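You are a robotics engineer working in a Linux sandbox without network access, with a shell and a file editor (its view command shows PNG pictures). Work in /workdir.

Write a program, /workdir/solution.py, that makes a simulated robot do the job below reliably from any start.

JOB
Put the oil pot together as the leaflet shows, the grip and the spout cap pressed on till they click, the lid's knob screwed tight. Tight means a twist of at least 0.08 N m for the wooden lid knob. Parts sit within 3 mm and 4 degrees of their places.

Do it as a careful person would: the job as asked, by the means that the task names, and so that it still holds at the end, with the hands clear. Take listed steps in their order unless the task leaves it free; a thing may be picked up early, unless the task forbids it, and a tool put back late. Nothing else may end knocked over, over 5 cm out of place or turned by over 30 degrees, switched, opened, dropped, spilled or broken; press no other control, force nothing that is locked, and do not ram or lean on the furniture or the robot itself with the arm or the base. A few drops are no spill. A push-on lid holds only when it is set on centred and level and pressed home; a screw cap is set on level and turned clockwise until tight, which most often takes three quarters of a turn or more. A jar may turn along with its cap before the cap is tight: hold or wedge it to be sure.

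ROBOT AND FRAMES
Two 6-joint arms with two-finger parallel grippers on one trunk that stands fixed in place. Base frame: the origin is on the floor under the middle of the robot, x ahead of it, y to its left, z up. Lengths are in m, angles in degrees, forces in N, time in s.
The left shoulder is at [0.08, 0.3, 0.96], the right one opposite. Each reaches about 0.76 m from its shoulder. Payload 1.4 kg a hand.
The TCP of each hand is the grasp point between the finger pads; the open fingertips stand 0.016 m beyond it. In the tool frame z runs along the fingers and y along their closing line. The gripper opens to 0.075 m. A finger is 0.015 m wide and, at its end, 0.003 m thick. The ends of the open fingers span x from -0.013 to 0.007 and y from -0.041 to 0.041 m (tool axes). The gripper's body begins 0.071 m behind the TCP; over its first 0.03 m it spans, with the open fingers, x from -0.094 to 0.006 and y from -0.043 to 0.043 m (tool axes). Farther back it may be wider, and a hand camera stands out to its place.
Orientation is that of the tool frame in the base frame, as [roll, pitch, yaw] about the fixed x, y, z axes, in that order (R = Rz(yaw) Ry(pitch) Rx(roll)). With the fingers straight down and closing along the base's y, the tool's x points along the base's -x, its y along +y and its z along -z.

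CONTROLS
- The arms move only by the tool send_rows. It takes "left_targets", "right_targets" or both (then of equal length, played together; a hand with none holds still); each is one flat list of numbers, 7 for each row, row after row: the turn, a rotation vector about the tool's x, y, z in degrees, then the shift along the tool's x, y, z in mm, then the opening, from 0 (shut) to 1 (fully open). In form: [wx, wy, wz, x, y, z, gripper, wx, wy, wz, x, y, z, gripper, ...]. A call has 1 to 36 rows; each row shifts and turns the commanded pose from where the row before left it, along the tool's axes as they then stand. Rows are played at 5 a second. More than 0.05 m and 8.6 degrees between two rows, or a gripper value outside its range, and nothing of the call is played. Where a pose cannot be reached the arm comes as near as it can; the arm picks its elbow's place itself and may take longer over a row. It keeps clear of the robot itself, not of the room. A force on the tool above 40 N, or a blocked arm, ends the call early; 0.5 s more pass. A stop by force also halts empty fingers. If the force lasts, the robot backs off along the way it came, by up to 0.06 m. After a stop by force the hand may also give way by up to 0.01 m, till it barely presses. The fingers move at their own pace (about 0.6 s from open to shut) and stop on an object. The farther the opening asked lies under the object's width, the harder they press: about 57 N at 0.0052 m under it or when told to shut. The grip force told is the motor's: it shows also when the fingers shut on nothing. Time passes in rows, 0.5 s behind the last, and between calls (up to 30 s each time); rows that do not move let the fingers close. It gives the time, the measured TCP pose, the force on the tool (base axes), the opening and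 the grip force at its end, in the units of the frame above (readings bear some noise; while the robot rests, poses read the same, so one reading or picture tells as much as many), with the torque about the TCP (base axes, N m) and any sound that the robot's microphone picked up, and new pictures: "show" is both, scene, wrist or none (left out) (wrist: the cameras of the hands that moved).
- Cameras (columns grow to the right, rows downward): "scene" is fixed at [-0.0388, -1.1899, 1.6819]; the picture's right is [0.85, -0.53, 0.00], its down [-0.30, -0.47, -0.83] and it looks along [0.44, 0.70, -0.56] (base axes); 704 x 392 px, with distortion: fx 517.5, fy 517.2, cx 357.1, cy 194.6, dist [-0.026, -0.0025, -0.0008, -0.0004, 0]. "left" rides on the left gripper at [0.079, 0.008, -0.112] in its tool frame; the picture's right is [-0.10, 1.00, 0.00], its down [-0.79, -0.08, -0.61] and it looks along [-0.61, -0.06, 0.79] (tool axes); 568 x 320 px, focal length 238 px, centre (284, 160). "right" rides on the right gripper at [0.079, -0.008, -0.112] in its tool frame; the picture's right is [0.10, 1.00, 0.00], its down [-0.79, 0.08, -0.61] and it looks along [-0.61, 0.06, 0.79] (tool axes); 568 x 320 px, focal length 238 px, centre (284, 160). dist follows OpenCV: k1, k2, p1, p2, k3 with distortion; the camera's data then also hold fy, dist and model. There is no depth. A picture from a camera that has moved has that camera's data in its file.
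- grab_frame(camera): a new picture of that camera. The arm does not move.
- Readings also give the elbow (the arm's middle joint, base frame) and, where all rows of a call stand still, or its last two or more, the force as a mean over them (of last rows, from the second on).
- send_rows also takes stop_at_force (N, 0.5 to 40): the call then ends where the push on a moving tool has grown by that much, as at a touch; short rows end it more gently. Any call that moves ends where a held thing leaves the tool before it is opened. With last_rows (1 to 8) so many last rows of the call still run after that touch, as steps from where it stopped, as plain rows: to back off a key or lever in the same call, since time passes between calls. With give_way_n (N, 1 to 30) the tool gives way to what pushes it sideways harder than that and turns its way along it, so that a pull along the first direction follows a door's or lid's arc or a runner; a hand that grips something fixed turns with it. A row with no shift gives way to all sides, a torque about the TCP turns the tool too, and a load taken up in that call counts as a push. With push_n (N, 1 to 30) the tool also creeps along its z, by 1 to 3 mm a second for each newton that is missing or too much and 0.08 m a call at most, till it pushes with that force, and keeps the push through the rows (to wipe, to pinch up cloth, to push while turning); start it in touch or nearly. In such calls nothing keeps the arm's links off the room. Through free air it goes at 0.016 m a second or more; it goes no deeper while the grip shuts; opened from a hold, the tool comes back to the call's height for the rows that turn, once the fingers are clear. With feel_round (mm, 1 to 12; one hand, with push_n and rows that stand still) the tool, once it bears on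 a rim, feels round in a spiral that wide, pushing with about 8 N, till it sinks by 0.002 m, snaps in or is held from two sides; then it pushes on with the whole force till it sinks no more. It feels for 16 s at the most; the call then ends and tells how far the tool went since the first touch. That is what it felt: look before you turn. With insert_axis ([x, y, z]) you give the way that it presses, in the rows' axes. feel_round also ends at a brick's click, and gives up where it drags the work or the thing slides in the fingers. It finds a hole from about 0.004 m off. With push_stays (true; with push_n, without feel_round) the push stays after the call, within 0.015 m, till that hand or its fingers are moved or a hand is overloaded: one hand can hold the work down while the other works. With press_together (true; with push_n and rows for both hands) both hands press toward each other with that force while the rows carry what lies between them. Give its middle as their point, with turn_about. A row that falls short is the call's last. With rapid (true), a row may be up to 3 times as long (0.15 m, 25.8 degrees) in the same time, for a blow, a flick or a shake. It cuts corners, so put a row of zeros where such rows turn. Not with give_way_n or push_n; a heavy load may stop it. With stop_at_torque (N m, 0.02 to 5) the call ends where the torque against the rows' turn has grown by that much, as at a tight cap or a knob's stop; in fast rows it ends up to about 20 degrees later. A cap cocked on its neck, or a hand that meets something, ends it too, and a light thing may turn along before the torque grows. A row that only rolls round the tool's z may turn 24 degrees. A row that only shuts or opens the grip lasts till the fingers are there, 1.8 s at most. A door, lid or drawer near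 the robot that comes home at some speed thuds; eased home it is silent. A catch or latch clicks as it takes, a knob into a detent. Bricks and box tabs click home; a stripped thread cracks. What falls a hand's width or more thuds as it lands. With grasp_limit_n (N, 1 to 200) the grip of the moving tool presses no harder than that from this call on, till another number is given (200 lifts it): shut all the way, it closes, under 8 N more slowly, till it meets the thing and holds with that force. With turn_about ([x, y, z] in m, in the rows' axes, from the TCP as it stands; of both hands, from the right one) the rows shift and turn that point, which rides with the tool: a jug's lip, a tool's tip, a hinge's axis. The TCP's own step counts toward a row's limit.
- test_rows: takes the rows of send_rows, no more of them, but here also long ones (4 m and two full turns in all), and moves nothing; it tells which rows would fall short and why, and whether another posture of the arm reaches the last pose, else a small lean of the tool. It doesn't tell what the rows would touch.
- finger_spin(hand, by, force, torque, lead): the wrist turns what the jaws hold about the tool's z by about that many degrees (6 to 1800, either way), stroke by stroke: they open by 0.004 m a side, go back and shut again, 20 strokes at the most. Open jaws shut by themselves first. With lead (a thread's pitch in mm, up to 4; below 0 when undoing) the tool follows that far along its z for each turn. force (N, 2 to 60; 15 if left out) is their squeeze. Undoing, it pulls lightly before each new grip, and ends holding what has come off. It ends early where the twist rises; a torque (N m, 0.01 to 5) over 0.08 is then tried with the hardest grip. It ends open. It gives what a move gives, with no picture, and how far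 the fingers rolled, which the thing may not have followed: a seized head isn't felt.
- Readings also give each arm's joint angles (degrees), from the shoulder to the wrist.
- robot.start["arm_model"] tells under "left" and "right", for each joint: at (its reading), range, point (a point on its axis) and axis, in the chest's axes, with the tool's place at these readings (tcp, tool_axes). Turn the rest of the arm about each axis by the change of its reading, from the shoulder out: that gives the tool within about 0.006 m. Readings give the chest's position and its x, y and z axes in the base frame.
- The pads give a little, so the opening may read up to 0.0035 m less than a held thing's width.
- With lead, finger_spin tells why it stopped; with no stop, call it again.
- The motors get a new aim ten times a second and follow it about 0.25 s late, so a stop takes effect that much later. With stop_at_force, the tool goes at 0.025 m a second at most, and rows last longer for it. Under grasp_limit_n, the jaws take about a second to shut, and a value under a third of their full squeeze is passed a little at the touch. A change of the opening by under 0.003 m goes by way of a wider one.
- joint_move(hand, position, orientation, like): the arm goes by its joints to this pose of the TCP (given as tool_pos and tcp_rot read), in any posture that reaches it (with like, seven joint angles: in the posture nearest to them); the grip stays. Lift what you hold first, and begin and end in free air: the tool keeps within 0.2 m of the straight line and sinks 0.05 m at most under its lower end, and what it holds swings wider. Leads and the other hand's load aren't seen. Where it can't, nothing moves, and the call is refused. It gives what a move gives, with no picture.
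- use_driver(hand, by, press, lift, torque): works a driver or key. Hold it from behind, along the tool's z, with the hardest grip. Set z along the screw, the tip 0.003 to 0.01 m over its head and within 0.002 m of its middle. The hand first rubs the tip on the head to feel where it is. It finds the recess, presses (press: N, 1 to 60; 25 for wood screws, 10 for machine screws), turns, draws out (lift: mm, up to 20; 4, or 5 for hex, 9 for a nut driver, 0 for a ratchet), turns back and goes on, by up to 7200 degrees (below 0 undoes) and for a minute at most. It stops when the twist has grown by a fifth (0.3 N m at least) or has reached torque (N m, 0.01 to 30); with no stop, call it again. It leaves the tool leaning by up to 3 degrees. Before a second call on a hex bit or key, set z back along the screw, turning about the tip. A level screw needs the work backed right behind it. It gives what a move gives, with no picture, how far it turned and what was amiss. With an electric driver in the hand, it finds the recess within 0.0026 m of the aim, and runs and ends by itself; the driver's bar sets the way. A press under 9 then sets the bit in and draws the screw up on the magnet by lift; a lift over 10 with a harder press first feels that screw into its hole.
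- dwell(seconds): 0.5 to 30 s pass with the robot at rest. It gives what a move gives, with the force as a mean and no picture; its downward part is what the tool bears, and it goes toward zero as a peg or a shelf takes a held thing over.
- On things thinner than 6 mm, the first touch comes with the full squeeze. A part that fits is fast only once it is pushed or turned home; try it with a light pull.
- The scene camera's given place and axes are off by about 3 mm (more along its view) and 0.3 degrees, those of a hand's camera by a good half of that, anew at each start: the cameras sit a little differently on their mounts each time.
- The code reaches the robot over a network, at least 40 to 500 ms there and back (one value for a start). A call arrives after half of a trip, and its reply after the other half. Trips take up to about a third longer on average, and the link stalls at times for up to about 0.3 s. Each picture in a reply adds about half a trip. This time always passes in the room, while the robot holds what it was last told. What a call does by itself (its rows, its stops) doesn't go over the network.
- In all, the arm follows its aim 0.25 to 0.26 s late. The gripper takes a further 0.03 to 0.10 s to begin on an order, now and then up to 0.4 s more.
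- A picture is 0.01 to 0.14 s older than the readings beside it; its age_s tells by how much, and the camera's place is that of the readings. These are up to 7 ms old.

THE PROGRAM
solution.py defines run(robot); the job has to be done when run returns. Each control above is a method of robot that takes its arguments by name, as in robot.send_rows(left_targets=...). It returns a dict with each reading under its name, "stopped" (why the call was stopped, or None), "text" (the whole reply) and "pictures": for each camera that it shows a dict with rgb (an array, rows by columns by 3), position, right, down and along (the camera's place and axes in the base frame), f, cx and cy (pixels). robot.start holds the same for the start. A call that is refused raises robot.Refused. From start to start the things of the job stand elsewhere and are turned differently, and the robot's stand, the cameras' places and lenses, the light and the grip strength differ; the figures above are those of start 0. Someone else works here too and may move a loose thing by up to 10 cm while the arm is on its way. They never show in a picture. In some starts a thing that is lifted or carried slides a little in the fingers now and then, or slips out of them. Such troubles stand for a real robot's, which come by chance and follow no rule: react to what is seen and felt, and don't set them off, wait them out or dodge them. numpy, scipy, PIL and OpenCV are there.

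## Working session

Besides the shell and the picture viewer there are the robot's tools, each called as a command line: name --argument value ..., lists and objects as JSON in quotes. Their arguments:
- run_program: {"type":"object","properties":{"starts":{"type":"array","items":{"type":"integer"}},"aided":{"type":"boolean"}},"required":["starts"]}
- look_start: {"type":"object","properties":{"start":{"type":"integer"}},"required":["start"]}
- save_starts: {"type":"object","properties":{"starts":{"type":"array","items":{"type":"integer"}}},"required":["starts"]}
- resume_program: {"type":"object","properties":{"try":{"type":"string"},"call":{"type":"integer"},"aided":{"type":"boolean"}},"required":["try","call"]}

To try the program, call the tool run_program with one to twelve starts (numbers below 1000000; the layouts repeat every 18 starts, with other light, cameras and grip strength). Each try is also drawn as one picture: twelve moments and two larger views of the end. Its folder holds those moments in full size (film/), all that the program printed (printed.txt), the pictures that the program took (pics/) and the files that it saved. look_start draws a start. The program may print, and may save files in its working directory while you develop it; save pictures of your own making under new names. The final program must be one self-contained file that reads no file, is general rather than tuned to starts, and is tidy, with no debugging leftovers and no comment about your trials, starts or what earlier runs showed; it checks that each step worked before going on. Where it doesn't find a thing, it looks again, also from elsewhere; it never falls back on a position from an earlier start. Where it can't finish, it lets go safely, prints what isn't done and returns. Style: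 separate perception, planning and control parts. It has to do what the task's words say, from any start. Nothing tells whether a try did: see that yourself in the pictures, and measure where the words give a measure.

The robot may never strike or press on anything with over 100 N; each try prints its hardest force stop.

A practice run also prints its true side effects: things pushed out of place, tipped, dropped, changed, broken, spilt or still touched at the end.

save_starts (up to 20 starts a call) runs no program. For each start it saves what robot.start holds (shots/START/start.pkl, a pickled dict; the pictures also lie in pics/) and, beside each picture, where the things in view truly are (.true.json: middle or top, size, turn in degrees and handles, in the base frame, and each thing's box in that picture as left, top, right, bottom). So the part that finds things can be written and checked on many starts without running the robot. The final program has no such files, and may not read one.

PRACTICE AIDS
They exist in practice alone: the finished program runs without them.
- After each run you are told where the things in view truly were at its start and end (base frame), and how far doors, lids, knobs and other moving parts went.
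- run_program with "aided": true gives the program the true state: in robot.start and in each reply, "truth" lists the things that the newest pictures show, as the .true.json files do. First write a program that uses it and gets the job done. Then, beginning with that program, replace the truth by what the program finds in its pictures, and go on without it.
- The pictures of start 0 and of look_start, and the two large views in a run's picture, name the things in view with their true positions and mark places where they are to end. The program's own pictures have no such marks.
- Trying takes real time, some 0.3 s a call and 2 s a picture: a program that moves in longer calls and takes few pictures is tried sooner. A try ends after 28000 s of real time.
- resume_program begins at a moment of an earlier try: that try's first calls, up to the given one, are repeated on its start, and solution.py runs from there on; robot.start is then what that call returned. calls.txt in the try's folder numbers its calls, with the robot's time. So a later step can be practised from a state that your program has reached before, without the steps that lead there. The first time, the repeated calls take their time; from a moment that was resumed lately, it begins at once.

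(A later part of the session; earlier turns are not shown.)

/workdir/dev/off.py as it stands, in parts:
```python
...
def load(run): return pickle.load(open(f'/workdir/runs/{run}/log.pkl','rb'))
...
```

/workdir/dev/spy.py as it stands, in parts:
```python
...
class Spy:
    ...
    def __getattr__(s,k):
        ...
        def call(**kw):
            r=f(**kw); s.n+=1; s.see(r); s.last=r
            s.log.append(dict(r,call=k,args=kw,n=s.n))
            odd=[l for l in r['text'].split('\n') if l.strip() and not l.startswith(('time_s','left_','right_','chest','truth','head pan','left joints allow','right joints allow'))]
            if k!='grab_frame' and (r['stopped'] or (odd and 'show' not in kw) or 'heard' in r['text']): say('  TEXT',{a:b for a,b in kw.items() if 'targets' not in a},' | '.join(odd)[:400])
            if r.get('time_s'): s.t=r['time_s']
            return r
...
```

```bash
cd /workdir && grep -v "look \|settle\|fingers\|CHECKP\|travel" runs/017_start11/trace.txt | cut -c1-250 | sed -n '1,400p' | grep -v "SITS cup\|inspected\|search . "
```

```text
[18 46s 54r]   turn pot True [131.7   7.9] err[-1.2 -0.1 -0. ] tilt 0.0/0 yaw -0.0
[18 46s 55r]   lie cup True [282.   0.] err[-2.7  0.7  0.1] tilt 0.2/0
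[18 46s 55r]   lie cartridge True [161.   0.] err[-1.3 -0.4 -0. ] tilt 0.1/0
[18 46s 55r]   lie grip True [179.   0.] err[-2.1 -0.9 -0.1] tilt 0.1/0
[18 46s 58r]   lie knob True [42. 23.] err[-0.7 -0.8  0.1] tilt 62.8/62
[18 46s 59r]   lie cap True [66. 57.] err[-2.  -0.2 -0.9] tilt 0.3/0
[18 46s 60r]   lie lid True [158.   0.] err[-2.8 -1.1 -0.8] tilt 1.2/0
[18 46s 61r]   turn strainer True [61.8  9.6] err[-2.4 -0.5  0.3] tilt 0.0/0 yaw 0.0
[18 46s 61r] pot err[-1.7 -0.6 -0. ] tilt 0.1/0 yaw -0.0
[18 46s 61r] cup err[-2.9  0.1  0.1] tilt 0.2/0
[18 46s 61r] cartridge err[-2.  -0.6 -0. ] tilt 0.1/0
[18 46s 61r] strainer err[-2.4 -0.5  0.3] tilt 0.0/0 yaw 0.0
[18 46s 61r] grip err[-2.4 -1.2 -0.1] tilt 0.1/0
[18 46s 61r] knob err[-0.7 -1.1  0.1] tilt 62.8/62
[18 46s 61r] cap err[-1.8 -0.5 -0.9] tilt 0.3/0
[18 46s 61r] lid err[-2.8 -1.1 -0.8] tilt 1.2/0
[28 78s 86r]   sink -1.2 0.7,-0.4,8.4 L3 F2 | -0.2,-0.4,3.7 L2 F2 | -0.5,0.4,2.5 L3 F1 | 0.4,-0.0,1.1 L4 F1 | -0.7,0.7,-1.2 L2 F1
[31 84s 93r] took grip right lean 24 err[-2.5 -0.6 -0.6] tilt 0.4/1
[41 103s 124r] lined grip err[-0.6 -0.3  0.1] tilt 0.1/0 pot err[-1.1 -0.2  0.1] tilt 0.1/0 yaw 0.4 ['right', 'left']
[54 113s 138r]   TEXT {} heard: snap
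[56 116s 141r]   sink -1.0 -0.3,0.4,9.2 L1 F1 | 0.5,-0.0,4.0 L1 F-2 | 0.9,-0.3,2.7 L1 F1 | 0.7,0.1,1.1 L2 F1 | 0.6,0.5,0.1 L3 F-0 | 0.5,1.3,0.2 L5 F4 | 0.3,0.2,-1.1 L6 F0 | 0.3,0.7,-0.9 L8 F2 | 0.4,0.8,-1.0 L11 F5
[56 116s 141r]   press 
[61 122s 147r] PUT grip pot [0.55, -0.007, 0.838] -90.0
[61 122s 147r]    SITS grip [ 0.1 -0.5  0.6 -0.1 -0.   0. ] TRUE[0.  1.  0.4] t0
[73 142s 165r]   sink 2.9 -0.6,1.0,7.4 L1 F2 | 1.1,-0.3,5.9 L3 F1 | 0.8,-0.5,3.6 L4 F2 | 0.8,-0.6,3.4 L6 F3 | 0.8,-0.6,3.3 L8 F4 | 1.2,-0.1,2.9 L10 F6
[83 151s 173r]   sink 0.7 1.0,-1.1,8.6 L1 F0 | 0.6,-0.6,6.8 L3 F2 | -0.3,0.8,1.5 L1 F0 | -0.2,0.6,0.9 L2 F2 | 0.1,0.9,0.7 L3 F2
[86 157s 181r] took cap left lean 27 err[-2.2 -0.2 -0.1] tilt 2.2/0
[95 174s 209r] lined cap err[-1.7 -0.3 -0.3] tilt 0.2/2 pot err[-1.1 -0.2  0.1] tilt 0.1/0 yaw 0.5 ['left', 'right']
[103 181s 219r]   sink 0.5 0.1,-0.1,10.9 L1 F1 | 0.0,0.4,4.0 L-0 F2 | 0.2,0.1,2.8 L1 F2 | 0.5,-0.2,1.0 L1 F3 | 0.7,-0.1,1.0 L3 F3 | 0.4,-0.1,0.7 L4 F-0 | 0.8,0.4,0.7 L6 F4 | 0.6,0.1,0.5 L9 F2
[105 182s 221r]   sink -0.4 0.8,-0.0,0.3 L12 F4 | 0.8,-0.4,-0.4 L14 F7
[110 186s 227r]   TEXT {} heard: snap
[110 187s 227r]   press 0.0,-0.6,0.3 L15 F2 | 0.1,-0.6,-0.4 L21 F7 | -0.2,-0.7,-1.2 L27 F4 | 0.1,-0.4,-1.3 L34 F8 | -0.2,-0.2,-2.4 L40 F11
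[115 193s 235r] PUT cap pot [0.55, -0.007, 0.838] -90.0
[115 193s 235r]    SITS cap [ 0.1  0.1 -0.8 -0.3 -0.6  0. ] TRUE[ 0.2  0.  -0.3] t0
[125 212s 255r]   sink -0.3 0.0,0.1,9.3 L3 F1 | 0.3,0.3,4.2 L3 F1 | -0.3,-0.1,2.4 L3 F1 | -0.3,0.4,-0.3 L2 F1
[128 217s 261r] took cup left lean 35 err[-1.6 -0.   0.4] tilt 3.0/2
[137 234s 284r] lined cup err[-0.4  0.9 -0.2] tilt 0.2/0 pot err[-0.7  0.4  0.1] tilt 0.1/0 yaw 0.1 ['left', 'right']
[148 243s 297r]   sink 15.4 0.5,-0.7,43.0 L-11 F-1 | -0.3,-0.9,32.9 L-15 F0 | 0.4,-0.9,28.1 L-14 F2 | 0.5,-1.0,23.7 L-12 F2 | 0.8,-0.8,21.5 L-8 F2 | 1.0,-0.5,19.9 L-4 F2 | 1.1,-0.5,18.5 L1 F4 | 0.3,-0.5,17.0 L6 F-2 | 1.1,-0.3,15.4 L10 F5
[148 243s 297r] SETBACK <run_path>.Setback: the cup does not go in
[150 245s 300r]   backoff left [548.6  53.7 940.6]
[150 245s 300r]   backoff right [464.8 -93.6 991.2]
[160 264s 328r] lined cup err[-1.2 -0.2  0.8] tilt 0.4/1 pot err[-1.8  0.2  0.1] tilt 0.1/0 yaw 0.1 ['left', 'right']
[181 282s 355r]   sink -0.6 0.1,-1.2,2.1 L-5 F-0 | -0.7,-0.6,0.1 L-5 F-3 | -0.6,-0.3,0.0 L-3 F-1 | 0.1,-1.0,0.4 L-1 F0 | 1.0,-0.5,-0.1 L1 F2 | 0.7,-0.7,0.1 L3 F2 | 0.8,-0.5,-0.4 L4 F-0 | 0.6,-0.5,-0.6 L6 F-0 | 0.4,-1.0,-0.6 L9 F3
[186 288s 363r] PUT cup pot [0.551, -0.007, 0.838] -90.0
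[196 306s 381r]   sink -0.4 0.7,1.3,8.3 L2 F0 | -0.2,0.7,4.0 L2 F2 | -0.8,0.2,1.0 L1 F-1 | -0.6,-0.2,-0.4 L1 F0
[199 312s 390r] took cartridge right lean 34 err[-0.9 -1.3  1.1] tilt 0.3/1
[215 338s 431r] lined cartridge err[-2.7 -0.2  0.9] tilt 0.3/1 pot err[-1.4  0.4  0.1] tilt 0.1/0 yaw 0.4 ['right', 'left']
[228 349s 447r]   sink 0.2 0.4,-0.9,35.2 L-10 F1 | 0.0,-0.4,29.1 L-10 F2 | -0.2,0.3,23.4 L-10 F0 | 1.3,0.2,20.4 L-7 F1 | -0.3,-0.8,12.7 L-8 F1 | 0.6,0.0,8.9 L-6 F1 | 0.8,0.3,5.4 L-5 F0 | 0.2,-0.3,1.2 L-7 F0 | -0.0,-0.1,0.2 L-7 F1
[232 354s 453r] PUT cartridge pot [0.551, -0.007, 0.838] -90.0
[232 354s 453r]    SITS cartridge [ 1.2 -0.8 -0.3  1.8 -0.   0. ] TRUE[ 1. -1.  0.] t0
[242 373s 470r]   sink -0.2 -0.3,1.8,7.4 L2 F2 | 1.1,0.4,4.9 L3 F1 | 0.9,-0.0,1.7 L2 F1 | -0.4,-0.7,-0.2 L2 F3
[244 375s 474r]   TEXT {} stopped in row 9 (right hand): the held thing left the tool; the commanded pose is now the measured one
[244 378s 474r] SETBACK <run_path>.Setback: stopped in row 9 (right hand): the held thing left the tool; the commanded pose is now the measured one
[244 378s 474r]   backoff left [284.4 380.4 997.4]
[244 378s 474r] LOST strainer [ 558.7 -204.2  835.1] by right
[244 378s 474r]   backoff right [ 481.2 -206.2  863.8]
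[244 378s 474r] SEEK strainer
[246 382s 478r]   search 49 strainer True [(0.95, [552.0, -206.0], 0)] err[ 13.3 -13.8   0.2] tilt 0.0/0 yaw 90.0
[246 382s 478r] found strainer err[ 13.3 -13.8   0.2] tilt 0.0/0 yaw 90.0
[246 382s 478r]   turn strainer False [3.2 3.1] err[24.2 -8.2  0.2] tilt 0.0/0 yaw 144.0
[248 385s 482r]   turn strainer False [6.9 4.6] err[26.3  2.5  0.3] tilt 0.0/0 yaw -168.0
[250 390s 488r]   turn strainer True [33.   4.9] err[-0.1 -0.5  0.2] tilt 0.1/0 yaw 0.0
[259 404s 501r]   sink -1.0 0.1,-0.8,9.0 L3 F1 | 0.3,-0.5,3.8 L3 F1 | 0.3,-0.5,2.0 L3 F2 | -0.8,-0.2,-1.0 L2 F1
[262 410s 511r] took strainer right lean 25 err[-1.7 -0.7  0.5] tilt 1.7/1 yaw 5.0
[271 426s 536r] lined strainer err[-7.3  1.1  0.4] tilt 0.4/1 yaw 5.5 pot err[-2.1  0.3  0.2] tilt 0.0/0 yaw -0.2 ['right', 'left']
[282 436s 555r]   sink -0.2 -0.2,0.2,12.2 L-7 F-4 | 1.0,1.5,9.3 L-4 F1 | 1.6,0.8,7.8 L-0 F3 | 0.8,0.5,5.7 L2 F1 | 0.5,1.0,5.7 L5 F2 | 0.6,0.9,3.7 L6 F1 | -0.3,-0.2,1.6 L6 F-0 | -0.1,-0.0,1.4 L7 F2 | -0.0,0.1,-0.2 L9 F4
[287 441s 562r] PUT strainer pot [0.551, -0.007, 0.838] -90.0
[287 441s 562r]    SITS strainer [ 1.5  0.8  1.2  0.8 -0.1 -4.3] TRUE[0.9 1.5 0.1] t0 y-4
[292 453s 574r]    SITS strainer [ 1.4  0.8  0.7  0.5 -0.  -4.1] TRUE[0.9 1.5 0.1] t0 y-4
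[292 453s 574r] STRAIGHTEN strainer
[302 474s 593r]   sink 0.4 -0.5,-1.6,6.1 L-1 F1 | -1.1,-1.0,6.3 L3 F1 | -0.9,-0.4,2.4 L2 F1 | -0.1,-0.4,0.4 L2 F-1
[313 489s 620r]    SITS strainer [-0.1  1.7  0.1 -0.1  0.  -0. ] TRUE[-0.   2.5  0.1] t0 y0
[313 489s 620r] STRAIGHTENED strainer
[321 504s 633r]   sink 0.3 -0.5,-0.8,6.3 L0 F2 | -1.2,-0.4,2.7 L-0 F0 | -1.7,-0.3,0.3 L-1 F2
[325 510s 641r] took lid left lean 35 err[-1.8  0.   0.5] tilt 0.9/2
[337 532s 674r] lined lid err[-2.8  0.6  0.3] tilt 0.2/1 pot err[-1.6  0.3  0.2] tilt 0.0/0 yaw -0.1 ['left', 'right']
[350 543s 698r]   sink 0.3 0.6,1.2,2.3 L-5 F-0 | -0.4,0.8,1.2 L-4 F-6 | 1.0,1.0,1.5 L-2 F-2 | 0.9,0.3,0.6 L-1 F-1 | 1.0,-0.6,0.7 L1 F2 | 1.2,-1.1,-0.1 L3 F-5 | 1.2,-1.7,0.6 L5 F2 | 1.2,-1.6,0.2 L7 F3 | 1.2,-1.6,0.3 L10 F4
[355 548s 708r] PUT lid pot [0.551, -0.007, 0.838] -90.0
[355 548s 708r]    SITS lid [ 0.5  1.8  1.   0.2 -0.1 -0.1] TRUE[1.  4.  0.2] t0
[365 571s 735r]   sink -0.2 1.6,-0.9,9.5 L3 F2 | 0.5,-0.6,5.0 L4 F1 | 0.1,-0.6,1.8 L3 F1 | -0.5,0.5,-0.2 L3 F1
[368 577s 742r] took knob right lean 52 err[ 4.8 -4.   1.3] tilt 64.9/63
[381 600s 774r] lined knob err[0.1 1.5 0.5] tilt 0.2/1 pot err[-1.1  0.   0.2] tilt 0.0/0 yaw -0.0 ['right', 'left']
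[386 604s 783r]   sink 6.5 -0.8,0.7,11.5 L-3 F-0 | -0.3,1.3,8.3 L-0 F2 | 0.2,1.0,7.8 L4 F-1 | 0.6,0.9,6.3 L6 F-3 | 1.1,1.1,6.5 L10 F1
[386 604s 783r] SETBACK <run_path>.Setback: the knob does not go in
[386 604s 783r]   backoff left [ 398.    92.3 1070.5]
[388 606s 788r]   backoff right [544.8  -5.5 968.9]
[401 627s 821r] lined knob err[-0.9  0.4  0.7] tilt 0.3/1 pot err[-0.9 -0.1  0.2] tilt 0.0/0 yaw 0.7 ['right', 'left']
[408 633s 836r]   sink 1.3 -0.0,-0.8,10.5 L-4 F1 | 0.4,-0.8,7.4 L-2 F-1 | 0.8,-0.9,7.6 L2 F2 | 0.6,-0.1,6.8 L5 F1 | 0.1,0.8,4.4 L6 F2 | 0.2,0.3,1.5 L6 F2 | -0.2,0.9,1.3 L9 F2
[413 638s 845r] PUT knob pot [0.551, -0.007, 0.838] -90.0
[413 638s 845r]    SITS knob [ 0.3  2.2  3.6  0.6  0.7 -0.1] TRUE[2. 2. 3.] t0
[422 656s 865r]   sink -2.4 -0.8,-0.6,3.3 L-5 F0 | 0.5,-0.1,2.6 L-3 F2 | 0.2,-0.4,-2.4 L-6 F1
[426 660s 872r]   before REL 0 lidyaw -110.0 knobz 0.028 t0 lid [ 4.4 -1.1] TRUE[ 3.  -1.   2.2] t0 str TRUE[2.  0.5 0.1] t0 y0 cup TRUE[1. 1. 0.] t0 inhand [12.   0.3 21.5]
[429 671s 908r]   twist 90 stop False shift [2.2 5. ]
[434 679s 921r]   before REL -85 lidyaw -115.0 knobz 0.028 t0 lid [-0.2 -0.8] TRUE[-2.  -1.   0.2] t0 str TRUE[-0.5  0.5  0.1] t0 y-2 cup TRUE[0. 1. 0.] t0 inhand [ 7.4  0.2 26.3]
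[436 681s 939r]   TEXT {'stop_at_torque': 0.05} stopped in row 7 (right hand): the torque grew by the amount asked; the commanded pose is now the measured one
[436 684s 939r]   twist 90 stop True shift [ 1.8 -1. ]
[441 690s 951r]   before REL -108 lidyaw -114.0 knobz 0.028 t0 lid [-0.3 -1.1] TRUE[-2.  -2.   1.2] t0 str TRUE[-2.1 -0.5  0.1] t0 y-4 cup TRUE[-1.  1.  0.] t0 inhand [10.3  0.1 22.9]
[444 699s 990r]   twist 32 stop False shift [ 2.3 -1.5]
[451 707s 1004r]   before REL -135 lidyaw -118.0 knobz 0.028 t0 lid [-1.9 -1.9] TRUE[-3.  -1.   1.2] t0 str TRUE[-2.6  0.4  0.1] t0 y-6 cup TRUE[-2.  1.  0.] t0 inhand [ 4.9  0.  20.7]
[454 718s 1041r]   twist 20 stop False shift [ 4.2 -5. ]
[461 726s 1053r]   before REL -151 lidyaw -120.0 knobz 0.028 t0 lid [-1.5 -1.6] TRUE[-2.  -1.2  1.2] t0 str TRUE[-2.4  0.2  0.1] t0 y-6 cup TRUE[-1.   1.9  0. ] t0 inhand [ 7.1  0.6 23.3]
[464 736s 1088r]   twist 90 stop False shift [ 3.4 -5. ]
[470 745s 1105r]   before REL -238 lidyaw -122.0 knobz 0.028 t0 lid [-1.2 -1.6] TRUE[-2.  -2.2  1.2] t0 str TRUE[-2.9 -0.8  0.1] t0 y-8 cup TRUE[-2.   0.8  0. ] t0 inhand [10.   0.2 26. ]
[472 747s 1123r]   TEXT {'stop_at_torque': 0.05} stopped in row 5 (right hand): the torque grew by the amount asked; the commanded pose is now the measured one
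[472 750s 1123r]   twist 90 stop True shift [ 3.3 -4.6]
[479 758s 1143r]   before REL -256 lidyaw -124.0 knobz 0.027 t0 lid [-2.7 -1.3] TRUE[-4.  -2.2  0.2] t0 str TRUE[-2.7  0.1  0.1] t0 y-9 cup TRUE[-2.   0.8  0. ] t0 inhand [ 6.4  0.4 23.6]
[482 767s 1187r]   twist 32 stop False shift [ 2.5 -5. ]
[489 775s 1209r]   before REL -285 lidyaw -125.0 knobz 0.027 t0 lid [-3.7 -1.3] TRUE[-4.  -1.4  0.2] t0 str TRUE[-2.4 -0.1  0.1] t0 y-9 cup TRUE[-2.   0.7  0. ] t0 inhand [ 5.   0.5 23.5]
[492 786s 1269r]   twist 20 stop False shift [ 2.4 -5. ]
[500 806s 1299r]    SITS strainer [-3.6  1.2  0.2 -0.3  0.1 -9.3] TRUE[-2.2  0.9  0.1] t0 y-10
[500 806s 1299r]    SITS lid [-4.8 -0.3  0.6  0.5  0.3 -8.6] TRUE[-4.   0.6  0.2] t0
[509 831s 1334r]    SITS strainer [-3.5  1.   0.1 -0.3  0.2 -9.3] TRUE[-2.2  0.9  0.1] t0 y-10
[509 831s 1334r]    SITS lid [-4.9 -0.2  0.7  0.5  0.2 -7.9] TRUE[-4.   0.6  0.2] t0
[509 831s 1334r] STRAIGHTEN strainer
[519 852s 1360r]   sink 0.4 -2.4,-1.5,9.3 L4 F1 | -0.7,-1.9,2.5 L1 F-2 | -0.1,-1.3,2.8 L4 F2 | -0.3,-0.7,0.4 L3 F3
[540 877s 1428r]    SITS strainer [-2.9 -0.   1.6  0.6  1.   2.4] TRUE[-1.   0.2  0.1] t0 y2
[540 877s 1428r]    SITS lid [-3.6 -1.6  1.7  1.1  0.6  3.4] TRUE[-2.  -0.3  0.2] t0
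[540 877s 1428r] STRAIGHTENED strainer
[540 877s 1428r] STRAIGHTEN strainer
[549 888s 1444r]   sink 0.8 -2.1,-1.0,7.6 L1 F2 | -1.5,-1.5,6.1 L3 F1 | -1.3,-2.0,3.4 L4 F2 | -1.4,-1.2,0.8 L3 F2
[570 912s 1507r]    SITS strainer [-2.1  0.7  2.   0.8  1.2  1.9] TRUE[0.2 1.3 0.1] t0 y1
[570 912s 1507r]    SITS lid [-2.5 -0.9  1.7  1.1  0.6  2.5] TRUE[-1.   0.7  0.2] t0
[570 912s 1507r] STRAIGHTENED strainer
[577 932s 1535r]   sink -9.0 
[577 932s 1535r]   backoff left [285.7 381.6 994.5]
[578 934s 1536r]   backoff right [548.2  -2.4 982.6]
[584 941s 1549r]   sink -7.3 
[584 941s 1549r]   backoff left [285.4 381.6 994.4]
[585 942s 1550r]   backoff right [546.7  -2.5 976.6]
[591 950s 1562r]   sink -3.1 
[593 954s 1569r]   backoff left [285.2 381.7 994.4]
[594 955s 1571r]   backoff right [548.5  -0.4 983.3]
[596 957s 1578r]   TEXT {'show': 'wrist'} stops so far: 1, the hardest at 40 N | stopped in row 1 (right hand): the force on the tool passed its limit at 40 N (the readings are from after the stop); the commanded pose is now the measured one
[599 959s 1588r]   TEXT {} stops so far: 1, the hardest at 40 N
[601 962s 1592r]   TEXT {} stops so far: 1, the hardest at 40 N
[602 964s 1593r]   TEXT {} stops so far: 1, the hardest at 40 N
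[602 965s 1593r]   sink 23.0 2.7,1.8,23.0 L12 F6
[603 965s 1593r]   TEXT {} stops so far: 1, the hardest at 40 N
[604 966s 1594r]   TEXT {} stops so far: 1, the hardest at 40 N
[605 966s 1595r]   TEXT {} stops so far: 1, the hardest at 40 N
[606 967s 1596r]   TEXT {} stops so far: 1, the hardest at 40 N
[607 968s 1597r]   TEXT {} stops so far: 1, the hardest at 40 N
[608 969s 1598r]   TEXT {} stops so far: 1, the hardest at 40 N
[609 970s 1599r]   TEXT {} stops so far: 1, the hardest at 40 N
[610 971s 1600r]   TEXT {} stops so far: 1, the hardest at 40 N
[610 972s 1600r]   sink -2.8 1.3,-0.4,1.0 L6 F4 | -0.3,-0.6,-2.8 L3 F-1
[611 972s 1601r]   TEXT {} stops so far: 1, the hardest at 40 N
[612 973s 1603r]   TEXT {'grasp_limit_n': 40} stops so far: 1, the hardest at 40 N
[613 975s 1607r]   before REL -303 lidyaw -116.0 knobz 0.027 t0 lid [-0.1 -1. ] TRUE[-1.9 -2.3  1.2] t0 str TRUE[-0.7 -0.8  0.1] t0 y1 cup TRUE[-1.   0.7  0. ] t0 inhand [13.   0.3 22.3]
[614 975s 1614r]   TEXT {} stops so far: 1, the hardest at 40 N
[615 977s 1638r]   TEXT {'stop_at_torque': 0.05} stops so far: 1, the hardest at 40 N
[616 984s 1643r]   TEXT {} stops so far: 1, the hardest at 40 N
[616 985s 1643r]   twist 90 stop False shift [ 2.4 -0. ]
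[617 985s 1647r]   TEXT {} stops so far: 1, the hardest at 40 N
[618 987s 1651r]   TEXT {} stops so far: 1, the hardest at 40 N
[619 990s 1652r]   TEXT {} stops so far: 1, the hardest at 40 N
[620 991s 1653r]   TEXT {} stops so far: 1, the hardest at 40 N
[621 992s 1654r]   TEXT {} stops so far: 1, the hardest at 40 N
[622 992s 1658r]   TEXT {'grasp_limit_n': 40} stops so far: 1, the hardest at 40 N
[623 995s 1662r]   before REL -386 lidyaw -121.0 knobz 0.027 t0 lid [-3.1 -0.5] TRUE[-4.  -1.4  1.2] t0 str TRUE[-3.1  0.1  0.1] t0 y-2 cup TRUE[-1.   0.7  0. ] t0 inhand [ 9.7  0.3 25.5]
[624 995s 1669r]   TEXT {} stops so far: 1, the hardest at 40 N
[625 997s 1697r]   TEXT {'stop_at_torque': 0.05} stops so far: 1, the hardest at 40 N
[626 1004s 1701r]   TEXT {} stops so far: 1, the hardest at 40 N
[626 1005s 1701r]   twist 90 stop False shift [ 1.3 -5. ]
[627 1005s 1703r]   TEXT {} stops so far: 1, the hardest at 40 N
[628 1006s 1705r]   TEXT {} stops so far: 1, the hardest at 40 N
[629 1009s 1706r]   TEXT {} stops so far: 1, the hardest at 40 N
[630 1010s 1706r]   TEXT {} stops so far: 1, the hardest at 40 N
[631 1011s 1707r]   TEXT {} stops so far: 1, the hardest at 40 N
[632 1012s 1711r]   TEXT {'grasp_limit_n': 40} stops so far: 1, the hardest at 40 N
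[633 1014s 1714r]   before REL -472 lidyaw -124.0 knobz 0.027 t0 lid [-1.8 -1.6] TRUE[-3.  -1.3  1.2] t0 str TRUE[-2.6 -0.9  0.1] t0 y-4 cup TRUE[-1.   0.7  0. ] t0 inhand [11.5  0.7 23.3]
[634 1014s 1719r]   TEXT {} stops so far: 1, the hardest at 40 N
[635 1016s 1746r]   TEXT {'stop_at_torque': 0.05} stops so far: 1, the hardest at 40 N
[636 1024s 1749r]   TEXT {} stops so far: 1, the hardest at 40 N
[636 1026s 1749r]   twist 90 stop False shift [ 3.4 -3.6]
[637 1026s 1752r]   TEXT {} stops so far: 1, the hardest at 40 N
[638 1027s 1755r]   TEXT {} stops so far: 1, the hardest at 40 N
[639 1030s 1756r]   TEXT {} stops so far: 1, the hardest at 40 N
[640 1031s 1757r]   TEXT {} stops so far: 1, the hardest at 40 N
[641 1032s 1760r]   TEXT {'grasp_limit_n': 40} stops so far: 1, the hardest at 40 N
[642 1034s 1763r]   before REL -556 lidyaw -128.0 knobz 0.027 t0 lid [-1.8 -2.2] TRUE[-2.9 -3.3  1.2] t0 str TRUE[-2.1 -1.9  0.1] t0 y-6 cup TRUE[-2.  -0.3  0. ] t0 inhand [ 9.8  0.5 22.7]
[643 1034s 1768r]   TEXT {} stops so far: 1, the hardest at 40 N
[644 1036s 1802r]   TEXT {'stop_at_torque': 0.05} stops so far: 1, the hardest at 40 N
[645 1045s 1806r]   TEXT {} stops so far: 1, the hardest at 40 N
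[645 1046s 1806r]   twist 90 stop False shift [ 4.5 -3.7]
[646 1046s 1809r]   TEXT {} stops so far: 1, the hardest at 40 N
[647 1048s 1810r]   TEXT {} stops so far: 1, the hardest at 40 N
[648 1049s 1817r]   TEXT {} stops so far: 1, the hardest at 40 N
[649 1055s 1821r]   TEXT {} stops so far: 1, the hardest at 40 N
[651 1062s 1825r]   TEXT {} stops so far: 1, the hardest at 40 N
[653 1066s 1829r]   TEXT {} stops so far: 1, the hardest at 40 N
[655 1071s 1834r]   TEXT {} stops so far: 1, the hardest at 40 N
[656 1076s 1838r]   TEXT {} stops so far: 1, the hardest at 40 N
[657 1083s 1840r]    SITS strainer [-5.6  0.2  2.4  0.2  0.7 -4.5] TRUE[-2.7  1.   0.1] t0 y-8
[657 1083s 1840r]    SITS lid [-3.4 -1.   0.7  0.5  0.1 -4.5] TRUE[-3.  -0.3  0.2] t0
[658 1083s 1845r]   TEXT {} stops so far: 1, the hardest at 40 N
[659 1089s 1849r]   TEXT {} stops so far: 1, the hardest at 40 N
[661 1095s 1854r]   TEXT {} stops so far: 1, the hardest at 40 N
[662 1099s 1856r]    SITS strainer [-4.9  0.3  2.5  0.3  0.6 -5.2] TRUE[-2.7  1.   0.1] t0 y-8
[662 1099s 1856r]    SITS lid [-3.3 -1.1  0.8  0.5  0.1 -5.3] TRUE[-3.  -0.3  0.2] t0
[662 1099s 1856r] STRAIGHTEN strainer
[663 1099s 1858r]   TEXT {} stops so far: 1, the hardest at 40 N
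[665 1103s 1861r]   TEXT {} stops so far: 1, the hardest at 40 N
[667 1106s 1864r]   TEXT {} stops so far: 1, the hardest at 40 N
[668 1107s 1864r]   TEXT {} stops so far: 1, the hardest at 40 N
[669 1108s 1865r]   TEXT {} stops so far: 1, the hardest at 40 N
[670 1109s 1866r]   TEXT {} stops so far: 1, the hardest at 40 N
[671 1110s 1867r]   TEXT {} stops so far: 1, the hardest at 40 N
[672 1111s 1868r]   TEXT {} stops so far: 1, the hardest at 40 N
[672 1112s 1868r]   sink 0.1 -1.1,-1.3,5.7 L-2 F-0 | -0.4,-0.1,4.0 L-1 F1 | -0.5,0.3,2.1 L-1 F-3 | 1.0,-0.7,2.2 L1 F2 | 1.0,-0.2,0.1 L1 F-1
[673 1112s 1873r]   TEXT {'grasp_limit_n': 40} stops so far: 1, the hardest at 40 N
[675 1115s 1882r]   TEXT {} stops so far: 1, the hardest at 40 N
[676 1116s 1886r]   TEXT {} stops so far: 1, the hardest at 40 N
[677 1117s 1889r]   TEXT {} stops so far: 1, the hardest at 40 N
[678 1118s 1892r]   TEXT {} stops so far: 1, the hardest at 40 N
[679 1119s 1895r]   TEXT {} stops so far: 1, the hardest at 40 N
[680 1120s 1897r]   TEXT {} stops so far: 1, the hardest at 40 N
[681 1121s 1898r]   TEXT {} stops so far: 1, the hardest at 40 N
[682 1122s 1900r]   TEXT {} stops so far: 1, the hardest at 40 N
[683 1124s 1902r]   TEXT {} stops so far: 1, the hardest at 40 N
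[685 1127s 1905r]   TEXT {} stops so far: 1, the hardest at 40 N
[686 1131s 1906r]    SITS strainer [-1.1  0.3  1.9  0.7  0.2  0.9] TRUE[0.4 1.3 0.1] t0 y0
[686 1131s 1906r]    SITS lid [ 0.1 -0.6  0.6  0.8 -0.   1. ] TRUE[ 0.  -0.2  0.2] t0
[686 1131s 1906r] STRAIGHTENED strainer
[687 1131s 1912r]   TEXT {} stops so far: 1, the hardest at 40 N
[688 1138s 1920r]   TEXT {} stops so far: 1, the hardest at 40 N
[689 1145s 1921r]   TEXT {} stops so far: 1, the hardest at 40 N
[691 1147s 1925r]   TEXT {} stops so far: 1, the hardest at 40 N
[692 1149s 1930r]   TEXT {'show': 'wrist'} stops so far: 2, the hardest at 40 N | stopped in row 1 (right hand): the force on the tool passed its limit at 40 N (the readings are from after the stop); the commanded pose is now the measured one
[695 1152s 1935r]   TEXT {} stops so far: 2, the hardest at 40 N
[696 1154s 1936r]   TEXT {} stops so far: 2, the hardest at 40 N
[697 1155s 1937r]   TEXT {} stops so far: 2, the hardest at 40 N
[697 1155s 1937r]   sink 11.1 1.0,0.9,11.7 L6 F2 | 0.1,0.8,11.1 L11 F-4
[698 1155s 1938r]   TEXT {} stops so far: 2, the hardest at 40 N
[699 1156s 1939r]   TEXT {} stops so far: 2, the hardest at 40 N
[700 1157s 1941r]   TEXT {} stops so far: 2, the hardest at 40 N
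[700 1158s 1941r]   sink 20.6 
[701 1158s 1942r]   TEXT {} stops so far: 2, the hardest at 40 N
[702 1159s 1942r]   TEXT {} stops so far: 2, the hardest at 40 N
[703 1160s 1943r]   TEXT {} stops so far: 2, the hardest at 40 N
[704 1161s 1945r]   TEXT {} stops so far: 2, the hardest at 40 N
[705 1162s 1947r]   TEXT {} stops so far: 2, the hardest at 40 N
[706 1163s 1950r]   TEXT {'grasp_limit_n': 40} stops so far: 2, the hardest at 40 N
[707 1165s 1954r]   before REL -641 lidyaw -124.0 knobz 0.026 t0 lid [-0.4 -1.7] TRUE[-2.  -1.3  1.2] t0 str TRUE[-1.5 -1.8  0.1] t0 y0 cup TRUE[-1.  -0.3  0. ] t0 inhand [12.7  0.9 24.9]
[708 1165s 1959r]   TEXT {} stops so far: 2, the hardest at 40 N
[709 1167s 1984r]   TEXT {'stop_at_torque': 0.05} stops so far: 2, the hardest at 40 N
[710 1174s 1987r]   TEXT {} stops so far: 2, the hardest at 40 N
[710 1176s 1987r]   twist 90 stop False shift [ 3.1 -1.1]
[711 1176s 1990r]   TEXT {} stops so far: 2, the hardest at 40 N
[712 1177s 1994r]   TEXT {} stops so far: 2, the hardest at 40 N
[713 1180s 1995r]   TEXT {} stops so far: 2, the hardest at 40 N
[714 1181s 1998r]   TEXT {'grasp_limit_n': 40} stops so far: 2, the hardest at 40 N
[715 1184s 2001r]   before REL -726 lidyaw -128.0 knobz 0.026 t0 lid [-1.4 -0.2] TRUE[-4.  -0.4  1.2] t0 str TRUE[-2.9  1.1  0.1] t0 y-3 cup TRUE[-1.  -0.3  0. ] t0 inhand [18.9  1.3 29.5]
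[716 1184s 2006r]   TEXT {} stops so far: 2, the hardest at 40 N
[717 1185s 2040r]   TEXT {'stop_at_torque': 0.05} stops so far: 2, the hardest at 40 N
[718 1194s 2046r]   TEXT {} stops so far: 2, the hardest at 40 N
[718 1195s 2046r]   twist 90 stop False shift [-0.1 -2.8]
[719 1195s 2048r]   TEXT {} stops so far: 2, the hardest at 40 N
[720 1196s 2051r]   TEXT {} stops so far: 2, the hardest at 40 N
[721 1200s 2052r]   TEXT {} stops so far: 2, the hardest at 40 N
[722 1200s 2053r]   TEXT {} stops so far: 2, the hardest at 40 N
[723 1201s 2054r]   TEXT {} stops so far: 2, the hardest at 40 N
[724 1202s 2058r]   TEXT {'grasp_limit_n': 40} stops so far: 2, the hardest at 40 N
[725 1204s 2061r]   before REL -811 lidyaw -130.0 knobz 0.026 t0 lid [-2.9 -1.5] TRUE[-4.  -1.4  1.2] t0 str TRUE[-2.8  0.1  0.1] t0 y-3 cup TRUE[-2.   0.7  0. ] t0 inhand [ 8.4  0.1 22. ]
[726 1204s 2066r]   TEXT {} stops so far: 2, the hardest at 40 N
[727 1206s 2098r]   TEXT {'stop_at_torque': 0.05} stops so far: 2, the hardest at 40 N
[728 1214s 2104r]   TEXT {} stops so far: 2, the hardest at 40 N
[728 1216s 2104r]   twist 90 stop False shift [ 2.5 -5. ]
[729 1216s 2106r]   TEXT {} stops so far: 2, the hardest at 40 N
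[730 1217s 2109r]   TEXT {} stops so far: 2, the hardest at 40 N
[731 1220s 2110r]   TEXT {} stops so far: 2, the hardest at 40 N
[732 1221s 2111r]   TEXT {} stops so far: 2, the hardest at 40 N
[733 1222s 2118r]   TEXT {'grasp_limit_n': 40} stops so far: 2, the hardest at 40 N
[734 1224s 2123r]   before REL -897 lidyaw -132.0 knobz 0.026 t0 lid [-4.  -2.9] TRUE[-3.9 -2.6  0.2] t0 str TRUE[-2.6 -0.1  0.1] t0 y-3 cup TRUE[-2.   0.5  0. ] t0 inhand [14.3  0.9 24.5]
[735 1224s 2132r]   TEXT {} stops so far: 2, the hardest at 40 N
[736 1226s 2164r]   TEXT {'stop_at_torque': 0.05} stops so far: 2, the hardest at 40 N
[737 1233s 2170r]   TEXT {} stops so far: 2, the hardest at 40 N
[737 1235s 2170r]   twist 90 stop False shift [ 5. -5.]
[738 1235s 2172r]   TEXT {} stops so far: 2, the hardest at 40 N
[739 1236s 2173r]   TEXT {} stops so far: 2, the hardest at 40 N
[740 1237s 2175r]   TEXT {} stops so far: 2, the hardest at 40 N
[741 1238s 2179r]   TEXT {} stops so far: 2, the hardest at 40 N
[742 1244s 2184r]   TEXT {} stops so far: 2, the hardest at 40 N
[744 1251s 2188r]   TEXT {} stops so far: 2, the hardest at 40 N
[745 1256s 2190r]    SITS strainer [-3.   1.3  1.9  0.4  0.7 -4.4] TRUE[-3.6  0.9  0.1] t0 y-3
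[745 1256s 2190r]    SITS lid [-3.9 -0.7  0.8  0.5  0.1 -3.7] TRUE[-4.   0.4  0.2] t0
[746 1256s 2193r]   TEXT {} stops so far: 2, the hardest at 40 N
[748 1260s 2196r]   TEXT {} stops so far: 2, the hardest at 40 N
[749 1264s 2198r]    SITS strainer [-3.2  1.3  1.8  0.4  0.8 -4.2] TRUE[-3.6  0.9  0.1] t0 y-3
[749 1264s 2198r]    SITS lid [-3.9 -0.7  0.9  0.5  0.  -3.5] TRUE[-4.   0.4  0.2] t0
[749 1264s 2198r] STRAIGHTEN strainer
[750 1264s 2201r]   TEXT {} stops so far: 2, the hardest at 40 N
[752 1268s 2205r]   TEXT {} stops so far: 2, the hardest at 40 N
[754 1270s 2209r]   TEXT {} stops so far: 2, the hardest at 40 N
[755 1272s 2210r]   TEXT {} stops so far: 2, the hardest at 40 N
[756 1272s 2211r]   TEXT {} stops so far: 2, the hardest at 40 N
[757 1273s 2211r]   TEXT {} stops so far: 2, the hardest at 40 N
[757 1274s 2211r]   sink -1.6 -0.8,-0.4,2.7 L-5 F1 | -0.2,-0.3,2.2 L-4 F-0 | -0.6,0.5,-1.6 L-6 F-1
[758 1274s 2217r]   TEXT {'grasp_limit_n': 40} stops so far: 2, the hardest at 40 N
[760 1277s 2225r]   TEXT {} stops so far: 2, the hardest at 40 N
[761 1278s 2228r]   TEXT {} stops so far: 2, the hardest at 40 N
[762 1279s 2231r]   TEXT {} stops so far: 2, the hardest at 40 N
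[763 1280s 2234r]   TEXT {} stops so far: 2, the hardest at 40 N
[764 1281s 2237r]   TEXT {} stops so far: 2, the hardest at 40 N
[765 1282s 2240r]   TEXT {} stops so far: 2, the hardest at 40 N
[766 1282s 2243r]   TEXT {} stops so far: 2, the hardest at 40 N
[767 1283s 2246r]   TEXT {} stops so far: 2, the hardest at 40 N
[768 1284s 2249r]   TEXT {} stops so far: 2, the hardest at 40 N
[769 1285s 2252r]   TEXT {} stops so far: 2, the hardest at 40 N
[770 1286s 2254r]   TEXT {} stops so far: 2, the hardest at 40 N
[771 1288s 2258r]   TEXT {} stops so far: 2, the hardest at 40 N
[773 1291s 2264r]   TEXT {} stops so far: 2, the hardest at 40 N
[774 1295s 2266r]    SITS strainer [-1.2  1.   1.9  0.7  0.3  0. ] TRUE[-0.4  2.1  0.1] t0 y0
[774 1295s 2266r]    SITS lid [-1.4  0.2  1.1  0.7 -0.1  0.7] TRUE[-1.1  1.6  0.2] t0
[774 1295s 2266r] STRAIGHTENED strainer
[775 1295s 2269r]   TEXT {} stops so far: 2, the hardest at 40 N
[777 1299s 2273r]   TEXT {} stops so far: 2, the hardest at 40 N
[779 1301s 2277r]   TEXT {} stops so far: 2, the hardest at 40 N
[780 1303s 2278r]   TEXT {} stops so far: 2, the hardest at 40 N
[780 1304s 2278r]   sink -0.3 0.5,-0.1,-0.3 L-11 F0
[781 1304s 2283r]   TEXT {'grasp_limit_n': 40} stops so far: 2, the hardest at 40 N
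[782 1306s 2287r]   before REL -983 lidyaw -131.0 knobz 0.025 t0 lid [-1.8  1.4] TRUE[-1.1  1.6  0.2] t0 str TRUE[-0.4  2.1  0.1] t0 y0 cup TRUE[-2.   0.5  0. ] t0 inhand [13.1  0.3 22.1]
[783 1306s 2294r]   TEXT {} stops so far: 2, the hardest at 40 N
[784 1309s 2332r]   TEXT {'stop_at_torque': 0.05} stops so far: 2, the hardest at 40 N | stopped in row 18 (left hand): the torque grew by the amount asked; the commanded pose is now the measured one
[784 1316s 2332r]   twist 96 stop True shift [-3.1 -3.6]
[785 1316s 2335r]   TEXT {} stops so far: 2, the hardest at 40 N
[786 1317s 2339r]   TEXT {} stops so far: 2, the hardest at 40 N
[787 1320s 2340r]   TEXT {} stops so far: 2, the hardest at 40 N
[788 1321s 2344r]   TEXT {'grasp_limit_n': 40} stops so far: 2, the hardest at 40 N
[789 1324s 2348r]   before REL -1063 lidyaw -132.0 knobz 0.025 t0 lid [-2.7  2.7] TRUE[-2.1  2.5  1.2] t0 str TRUE[-2.2  2.   0.1] t0 y-1 cup TRUE[-0.1  1.6  0. ] t0 inhand [12.9  0.8 24.5]
[790 1324s 2356r]   TEXT {} stops so far: 2, the hardest at 40 N
[791 1326s 2377r]   TEXT {} stops so far: 2, the hardest at 40 N
[792 1330s 2387r]   TEXT {} stops so far: 2, the hardest at 40 N
[792 1333s 2387r]   twist 32 stop False shift [-5.  -4.9]
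[793 1333s 2390r]   TEXT {} stops so far: 2, the hardest at 40 N
[794 1334s 2391r]   TEXT {} stops so far: 2, the hardest at 40 N
[795 1336s 2392r]   TEXT {} stops so far: 2, the hardest at 40 N
[796 1337s 2395r]   TEXT {'grasp_limit_n': 40} stops so far: 2, the hardest at 40 N
[797 1339s 2399r]   before REL -1080 lidyaw -145.0 knobz 0.025 t0 lid [-3.4  3.6] TRUE[-3.4  4.1  0.2] t0 str TRUE[-1.5  3.6  0.1] t0 y-3 cup TRUE[-1.2  2.3  0. ] t0 inhand [11.2  0.6 25.7]
[798 1339s 2412r]   TEXT {} stops so far: 2, the hardest at 40 N
[799 1342s 2417r]   TEXT {'stop_at_torque': 0.08} stops so far: 2, the hardest at 40 N | stopped in row 2 (left hand): the torque grew by the amount asked; the commanded pose is now the measured one
[799 1343s 2417r]   twist 20 stop True shift [-5. -5.]
[800 1343s 2419r]   TEXT {} stops so far: 2, the hardest at 40 N
[801 1345s 2420r]   TEXT {} stops so far: 2, the hardest at 40 N
[802 1347s 2423r]   TEXT {} stops so far: 2, the hardest at 40 N
[804 1351s 2427r]   TEXT {} stops so far: 2, the hardest at 40 N
[805 1354s 2429r]   TEXT {} stops so far: 2, the hardest at 40 N
[807 1356s 2433r]   TEXT {} stops so far: 2, the hardest at 40 N
[808 1362s 2435r]    SITS strainer [-0.1  3.7  1.7  0.7  0.5 -4.2] TRUE[-1.4  2.6  0.1] t0 y-3
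[808 1362s 2435r]    SITS lid [-1.7  1.5  0.3  0.5  0.2 -3.4] TRUE[-1.1  1.3  0.2] t0
[809 1362s 2437r]   TEXT {} stops so far: 2, the hardest at 40 N
[811 1366s 2441r]   TEXT {} stops so far: 2, the hardest at 40 N
[812 1370s 2443r]    SITS strainer [-0.7  3.4  1.8  0.7  0.5 -3.9] TRUE[-1.4  2.6  0.1] t0 y-3
[812 1370s 2443r]    SITS lid [-1.7  1.3  0.5  0.5  0.1 -3. ] TRUE[-1.1  1.3  0.2] t0
[812 1370s 2443r] STRAIGHTEN strainer
[813 1370s 2445r]   TEXT {} stops so far: 2, the hardest at 40 N
[815 1373s 2447r]   TEXT {} stops so far: 2, the hardest at 40 N
[817 1375s 2450r]   TEXT {} stops so far: 2, the hardest at 40 N
[818 1377s 2451r]   TEXT {} stops so far: 2, the hardest at 40 N
[819 1378s 2451r]   TEXT {} stops so far: 2, the hardest at 40 N
[820 1379s 2452r]   TEXT {} stops so far: 2, the hardest at 40 N
[821 1380s 2453r]   TEXT {} stops so far: 2, the hardest at 40 N
```

```bash
cd /workdir && sed -i "s/'truth','head pan',/'truth','stops so far','head pan',/" dev/spy.py && cat > dev/calls.py <<'EOF'
import sys,pickle,numpy as np
np.set_printoptions(suppress=True,linewidth=220,precision=1)
L,_=pickle.load(open(f'/workdir/runs/{sys.argv[1]}/spy.pkl','rb'))
for r in L:
    if int(sys.argv[2])<=r['n']<=int(sys.argv[3]) and r['call']=='send_rows':
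        h=[k for k in r['args'] if 'targets' in k][0][:-8]; R=np.reshape(r['args'][h+'_targets'],(-1,7))
        print(r['n'],h[0],len(R),'sum',R[:,:6].sum(0),'pos',np.array(r[h+'_tool_pos'])*1000,'q',np.array(r[h+'_joint angles'])[[0,1,3,4,5,6]],'F',np.array(r[h+'_force']).round(),'w',round(r[h+'_gripper_width']*1000),'pic' if r.get('pictures') else '',(r['stopped'] or '')[:60])
EOF
python dev/calls.py 017_start11 571 580; python dev/calls.py 017_start11 594 599; python dev/calls.py 017_start11 687 694; awk -F'[][ ]' '$2>=571 && $2<=578' runs/017_start11/trace.txt | cut -c1-200
```

```text
571 l 30 sum [ -2.5  29.2  -4.7 114.8 428.3 -28.2] pos [288.  385.8 993.8] q [-19.4  -3.9 104.4  71.5  91.1  -2.8] F [2. 1. 1.] w 75  
572 r 30 sum [ -43.6  -31.6  -90.5 -388.2  231.7  212.1] pos [ 546.5   10.1 1001.2] q [ 26.2  53.6  28.8  62.8  57.3 -44.9] F [-12.  -6.  -5.] w 50  
573 r 1 sum [0. 0. 0. 0. 0. 0.] pos [ 547.6   10.7 1002.7] q [ 26.2  54.3  27.2  63.5  57.3 -44.9] F [-4. -2. -2.] w 50 pic 
574 r 1 sum [0. 0. 0. 0. 0. 0.] pos [ 547.6   10.7 1002.8] q [ 26.2  54.3  27.2  63.5  57.3 -44.9] F [-4. -2. -1.] w 50 pic 
575 r 3 sum [-0.1 -0.1  0.2 -1.7  1.1 -0.5] pos [ 547.7   11.7 1004.2] q [ 26.3  55.4  24.7  64.9  57.2 -44.9] F [-9. -4. -4.] w 50  
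576 r 1 sum [0. 0. 0. 0. 0. 0.] pos [ 547.7   11.7 1004.2] q [ 26.3  55.4  24.7  64.9  57.2 -44.9] F [-9. -5. -3.] w 50 pic 
577 r 4 sum [ 0.1 -0.2 -0.1 11.1  1.3 11.9] pos [545.1  12.2 962.3] q [ 26.3  54.7  34.7  59.2  57.  -44.8] F [11.  3.  3.] w 50  
578 r 3 sum [ 0.  -0.  -0.  -7.  -0.4 -7.2] pos [546.9  12.4 995.4] q [ 26.3  52.9  31.7  60.6  57.  -44.9] F [-8. -4. -5.] w 50  
579 r 4 sum [-0.1  0.2 -0.1 -3.7 -1.5 -4.7] pos [ 547.9   12.  1000.8] q [ 26.2  54.9  26.4  63.8  56.9 -44.9] F [-9. -5. -4.] w 50  
580 r 1 sum [0. 0. 0. 0. 0. 0.] pos [ 548.    12.1 1002. ] q [ 26.2  55.   26.2  63.8  56.9 -44.9] F [-9. -4. -4.] w 50 pic 
594 r 3 sum [ 0.  -0.  -0.  -7.3 -0.9 -6.9] pos [547.8  13.4 996.2] q [ 26.2  53.1  31.2  60.5  56.5 -45. ] F [-15.  -6.  -5.] w 50  
595 r 4 sum [-0.1  0.3  0.1 -3.8 -0.7 -4.9] pos [ 549.1   13.4 1008.5] q [ 26.2  55.4  24.1  64.6  56.7 -45.1] F [-30. -14. -12.] w 50  
596 r 1 sum [0. 0. 0. 0. 0. 0.] pos [545.7  11.  986.4] q [ 26.2  56.4  26.2  64.7  56.7 -45.2] F [14.  6.  3.] w 50 pic stopped in row 1 (right hand): the force on the tool passed 
597 r 1 sum [0. 0. 0. 0. 0. 0.] pos [547.   10.8 982.3] q [ 26.1  57.5  24.9  65.3  56.7 -45.2] F [11.  5.  3.] w 50 pic 
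598 r 1 sum [0. 0. 0. 0. 0. 0.] pos [546.9  10.8 982.3] q [ 26.1  57.4  25.1  65.3  56.7 -45.2] F [8. 4. 2.] w 50 pic 
599 r 4 sum [  1.4  -0.8  -1.4 -10.8  -2.1 -11.4] pos [ 547.9   10.9 1019.6] q [ 26.1  53.3  26.   63.8  57.  -45.5] F [-10.  -4.  -5.] w 50  
687 l 31 sum [ -1.7  38.2  -3.  115.  428.5 -16. ] pos [287.4 386.1 994.1] q [-19.3  -4.  104.4  71.7  91.4  -2.6] F [2. 0. 0.] w 75  
688 r 31 sum [ -44.7  -31.7  -89.9 -387.9  228.7  219.3] pos [ 549.2    6.4 1017.9] q [ 25.8  52.4  28.   63.   57.5 -45.6] F [-13.  -6.  -6.] w 50  
689 r 3 sum [-1.6  0.9  1.  12.   3.3 13.6] pos [547.9   8.2 986.4] q [ 25.9  54.7  29.6  62.5  57.1 -45.5] F [4. 2. 1.] w 50  
690 r 1 sum [0. 0. 0. 0. 0. 0.] pos [547.9   8.2 986.5] q [ 25.9  54.7  29.7  62.5  57.2 -45.5] F [3. 2. 2.] w 50 pic 
691 r 3 sum [-0.3 -0.3 -1.  -2.1 -4.2 -0.4] pos [ 555.4   11.6 1014.8] q [ 25.8  55.8  22.6  64.3  56.5 -46.8] F [-11.  -5.  -2.] w 50  
692 r 1 sum [0. 0. 0. 0. 0. 0.] pos [547.3   6.8 968.2] q [ 25.8  58.3  26.   65.6  56.7 -46.9] F [9. 4. 3.] w 50 pic stopped in row 1 (right hand): the force on the tool passed 
693 r 1 sum [0. 0. 0. 0. 0. 0.] pos [546.7   6.8 958.3] q [ 25.8  59.4  25.7  65.9  56.6 -46.9] F [13.  6.  3.] w 50 pic 
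694 r 1 sum [0. 0. 0. 0. 0. 0.] pos [546.7   6.9 958.4] q [ 25.8  59.4  25.7  65.9  56.6 -46.9] F [13.  5.  2.] w 50 pic 
[571 920s 1517r]   travel left [285.4 382.1 999.1] q [-19.  -4. 104.  72.  91.  -3.] err [-0.7  0.4  4.5  0.1  0.3  0.3]
[572 926s 1525r]   travel right [547.7  -4.  989.2] q [ 26.  54.  29.  63.  57. -45.] err [ 0.2  0.2 -0.2 -0.1 -0.2  0.6]
[574 928s 1529r] look 116 right stra+.90/18/1.0/.0/11 knob-.14/14/.9/1.0/-1 lid-.69/80/1.0/.6/482
[576 930s 1533r] look 117 right stra+.80/16/1.0/.0/24 knob-.02/2/.6/1.0/-1 lid?.44/55/1.0/.7/-1
[577 932s 1535r]   sink -9.0 
[577 932s 1535r]   settle right [ 1.3 -0.9  9.   1.3 -3.3  0.2]
[577 932s 1535r] SETBACK <run_path>.Setback: the fingers do not get round the knob
[577 932s 1535r]   backoff left [285.7 381.6 994.5]
[578 934s 1536r]   backoff right [548.2  -2.4 982.6]
[578 934s 1536r] CHECKPOINT rec
```

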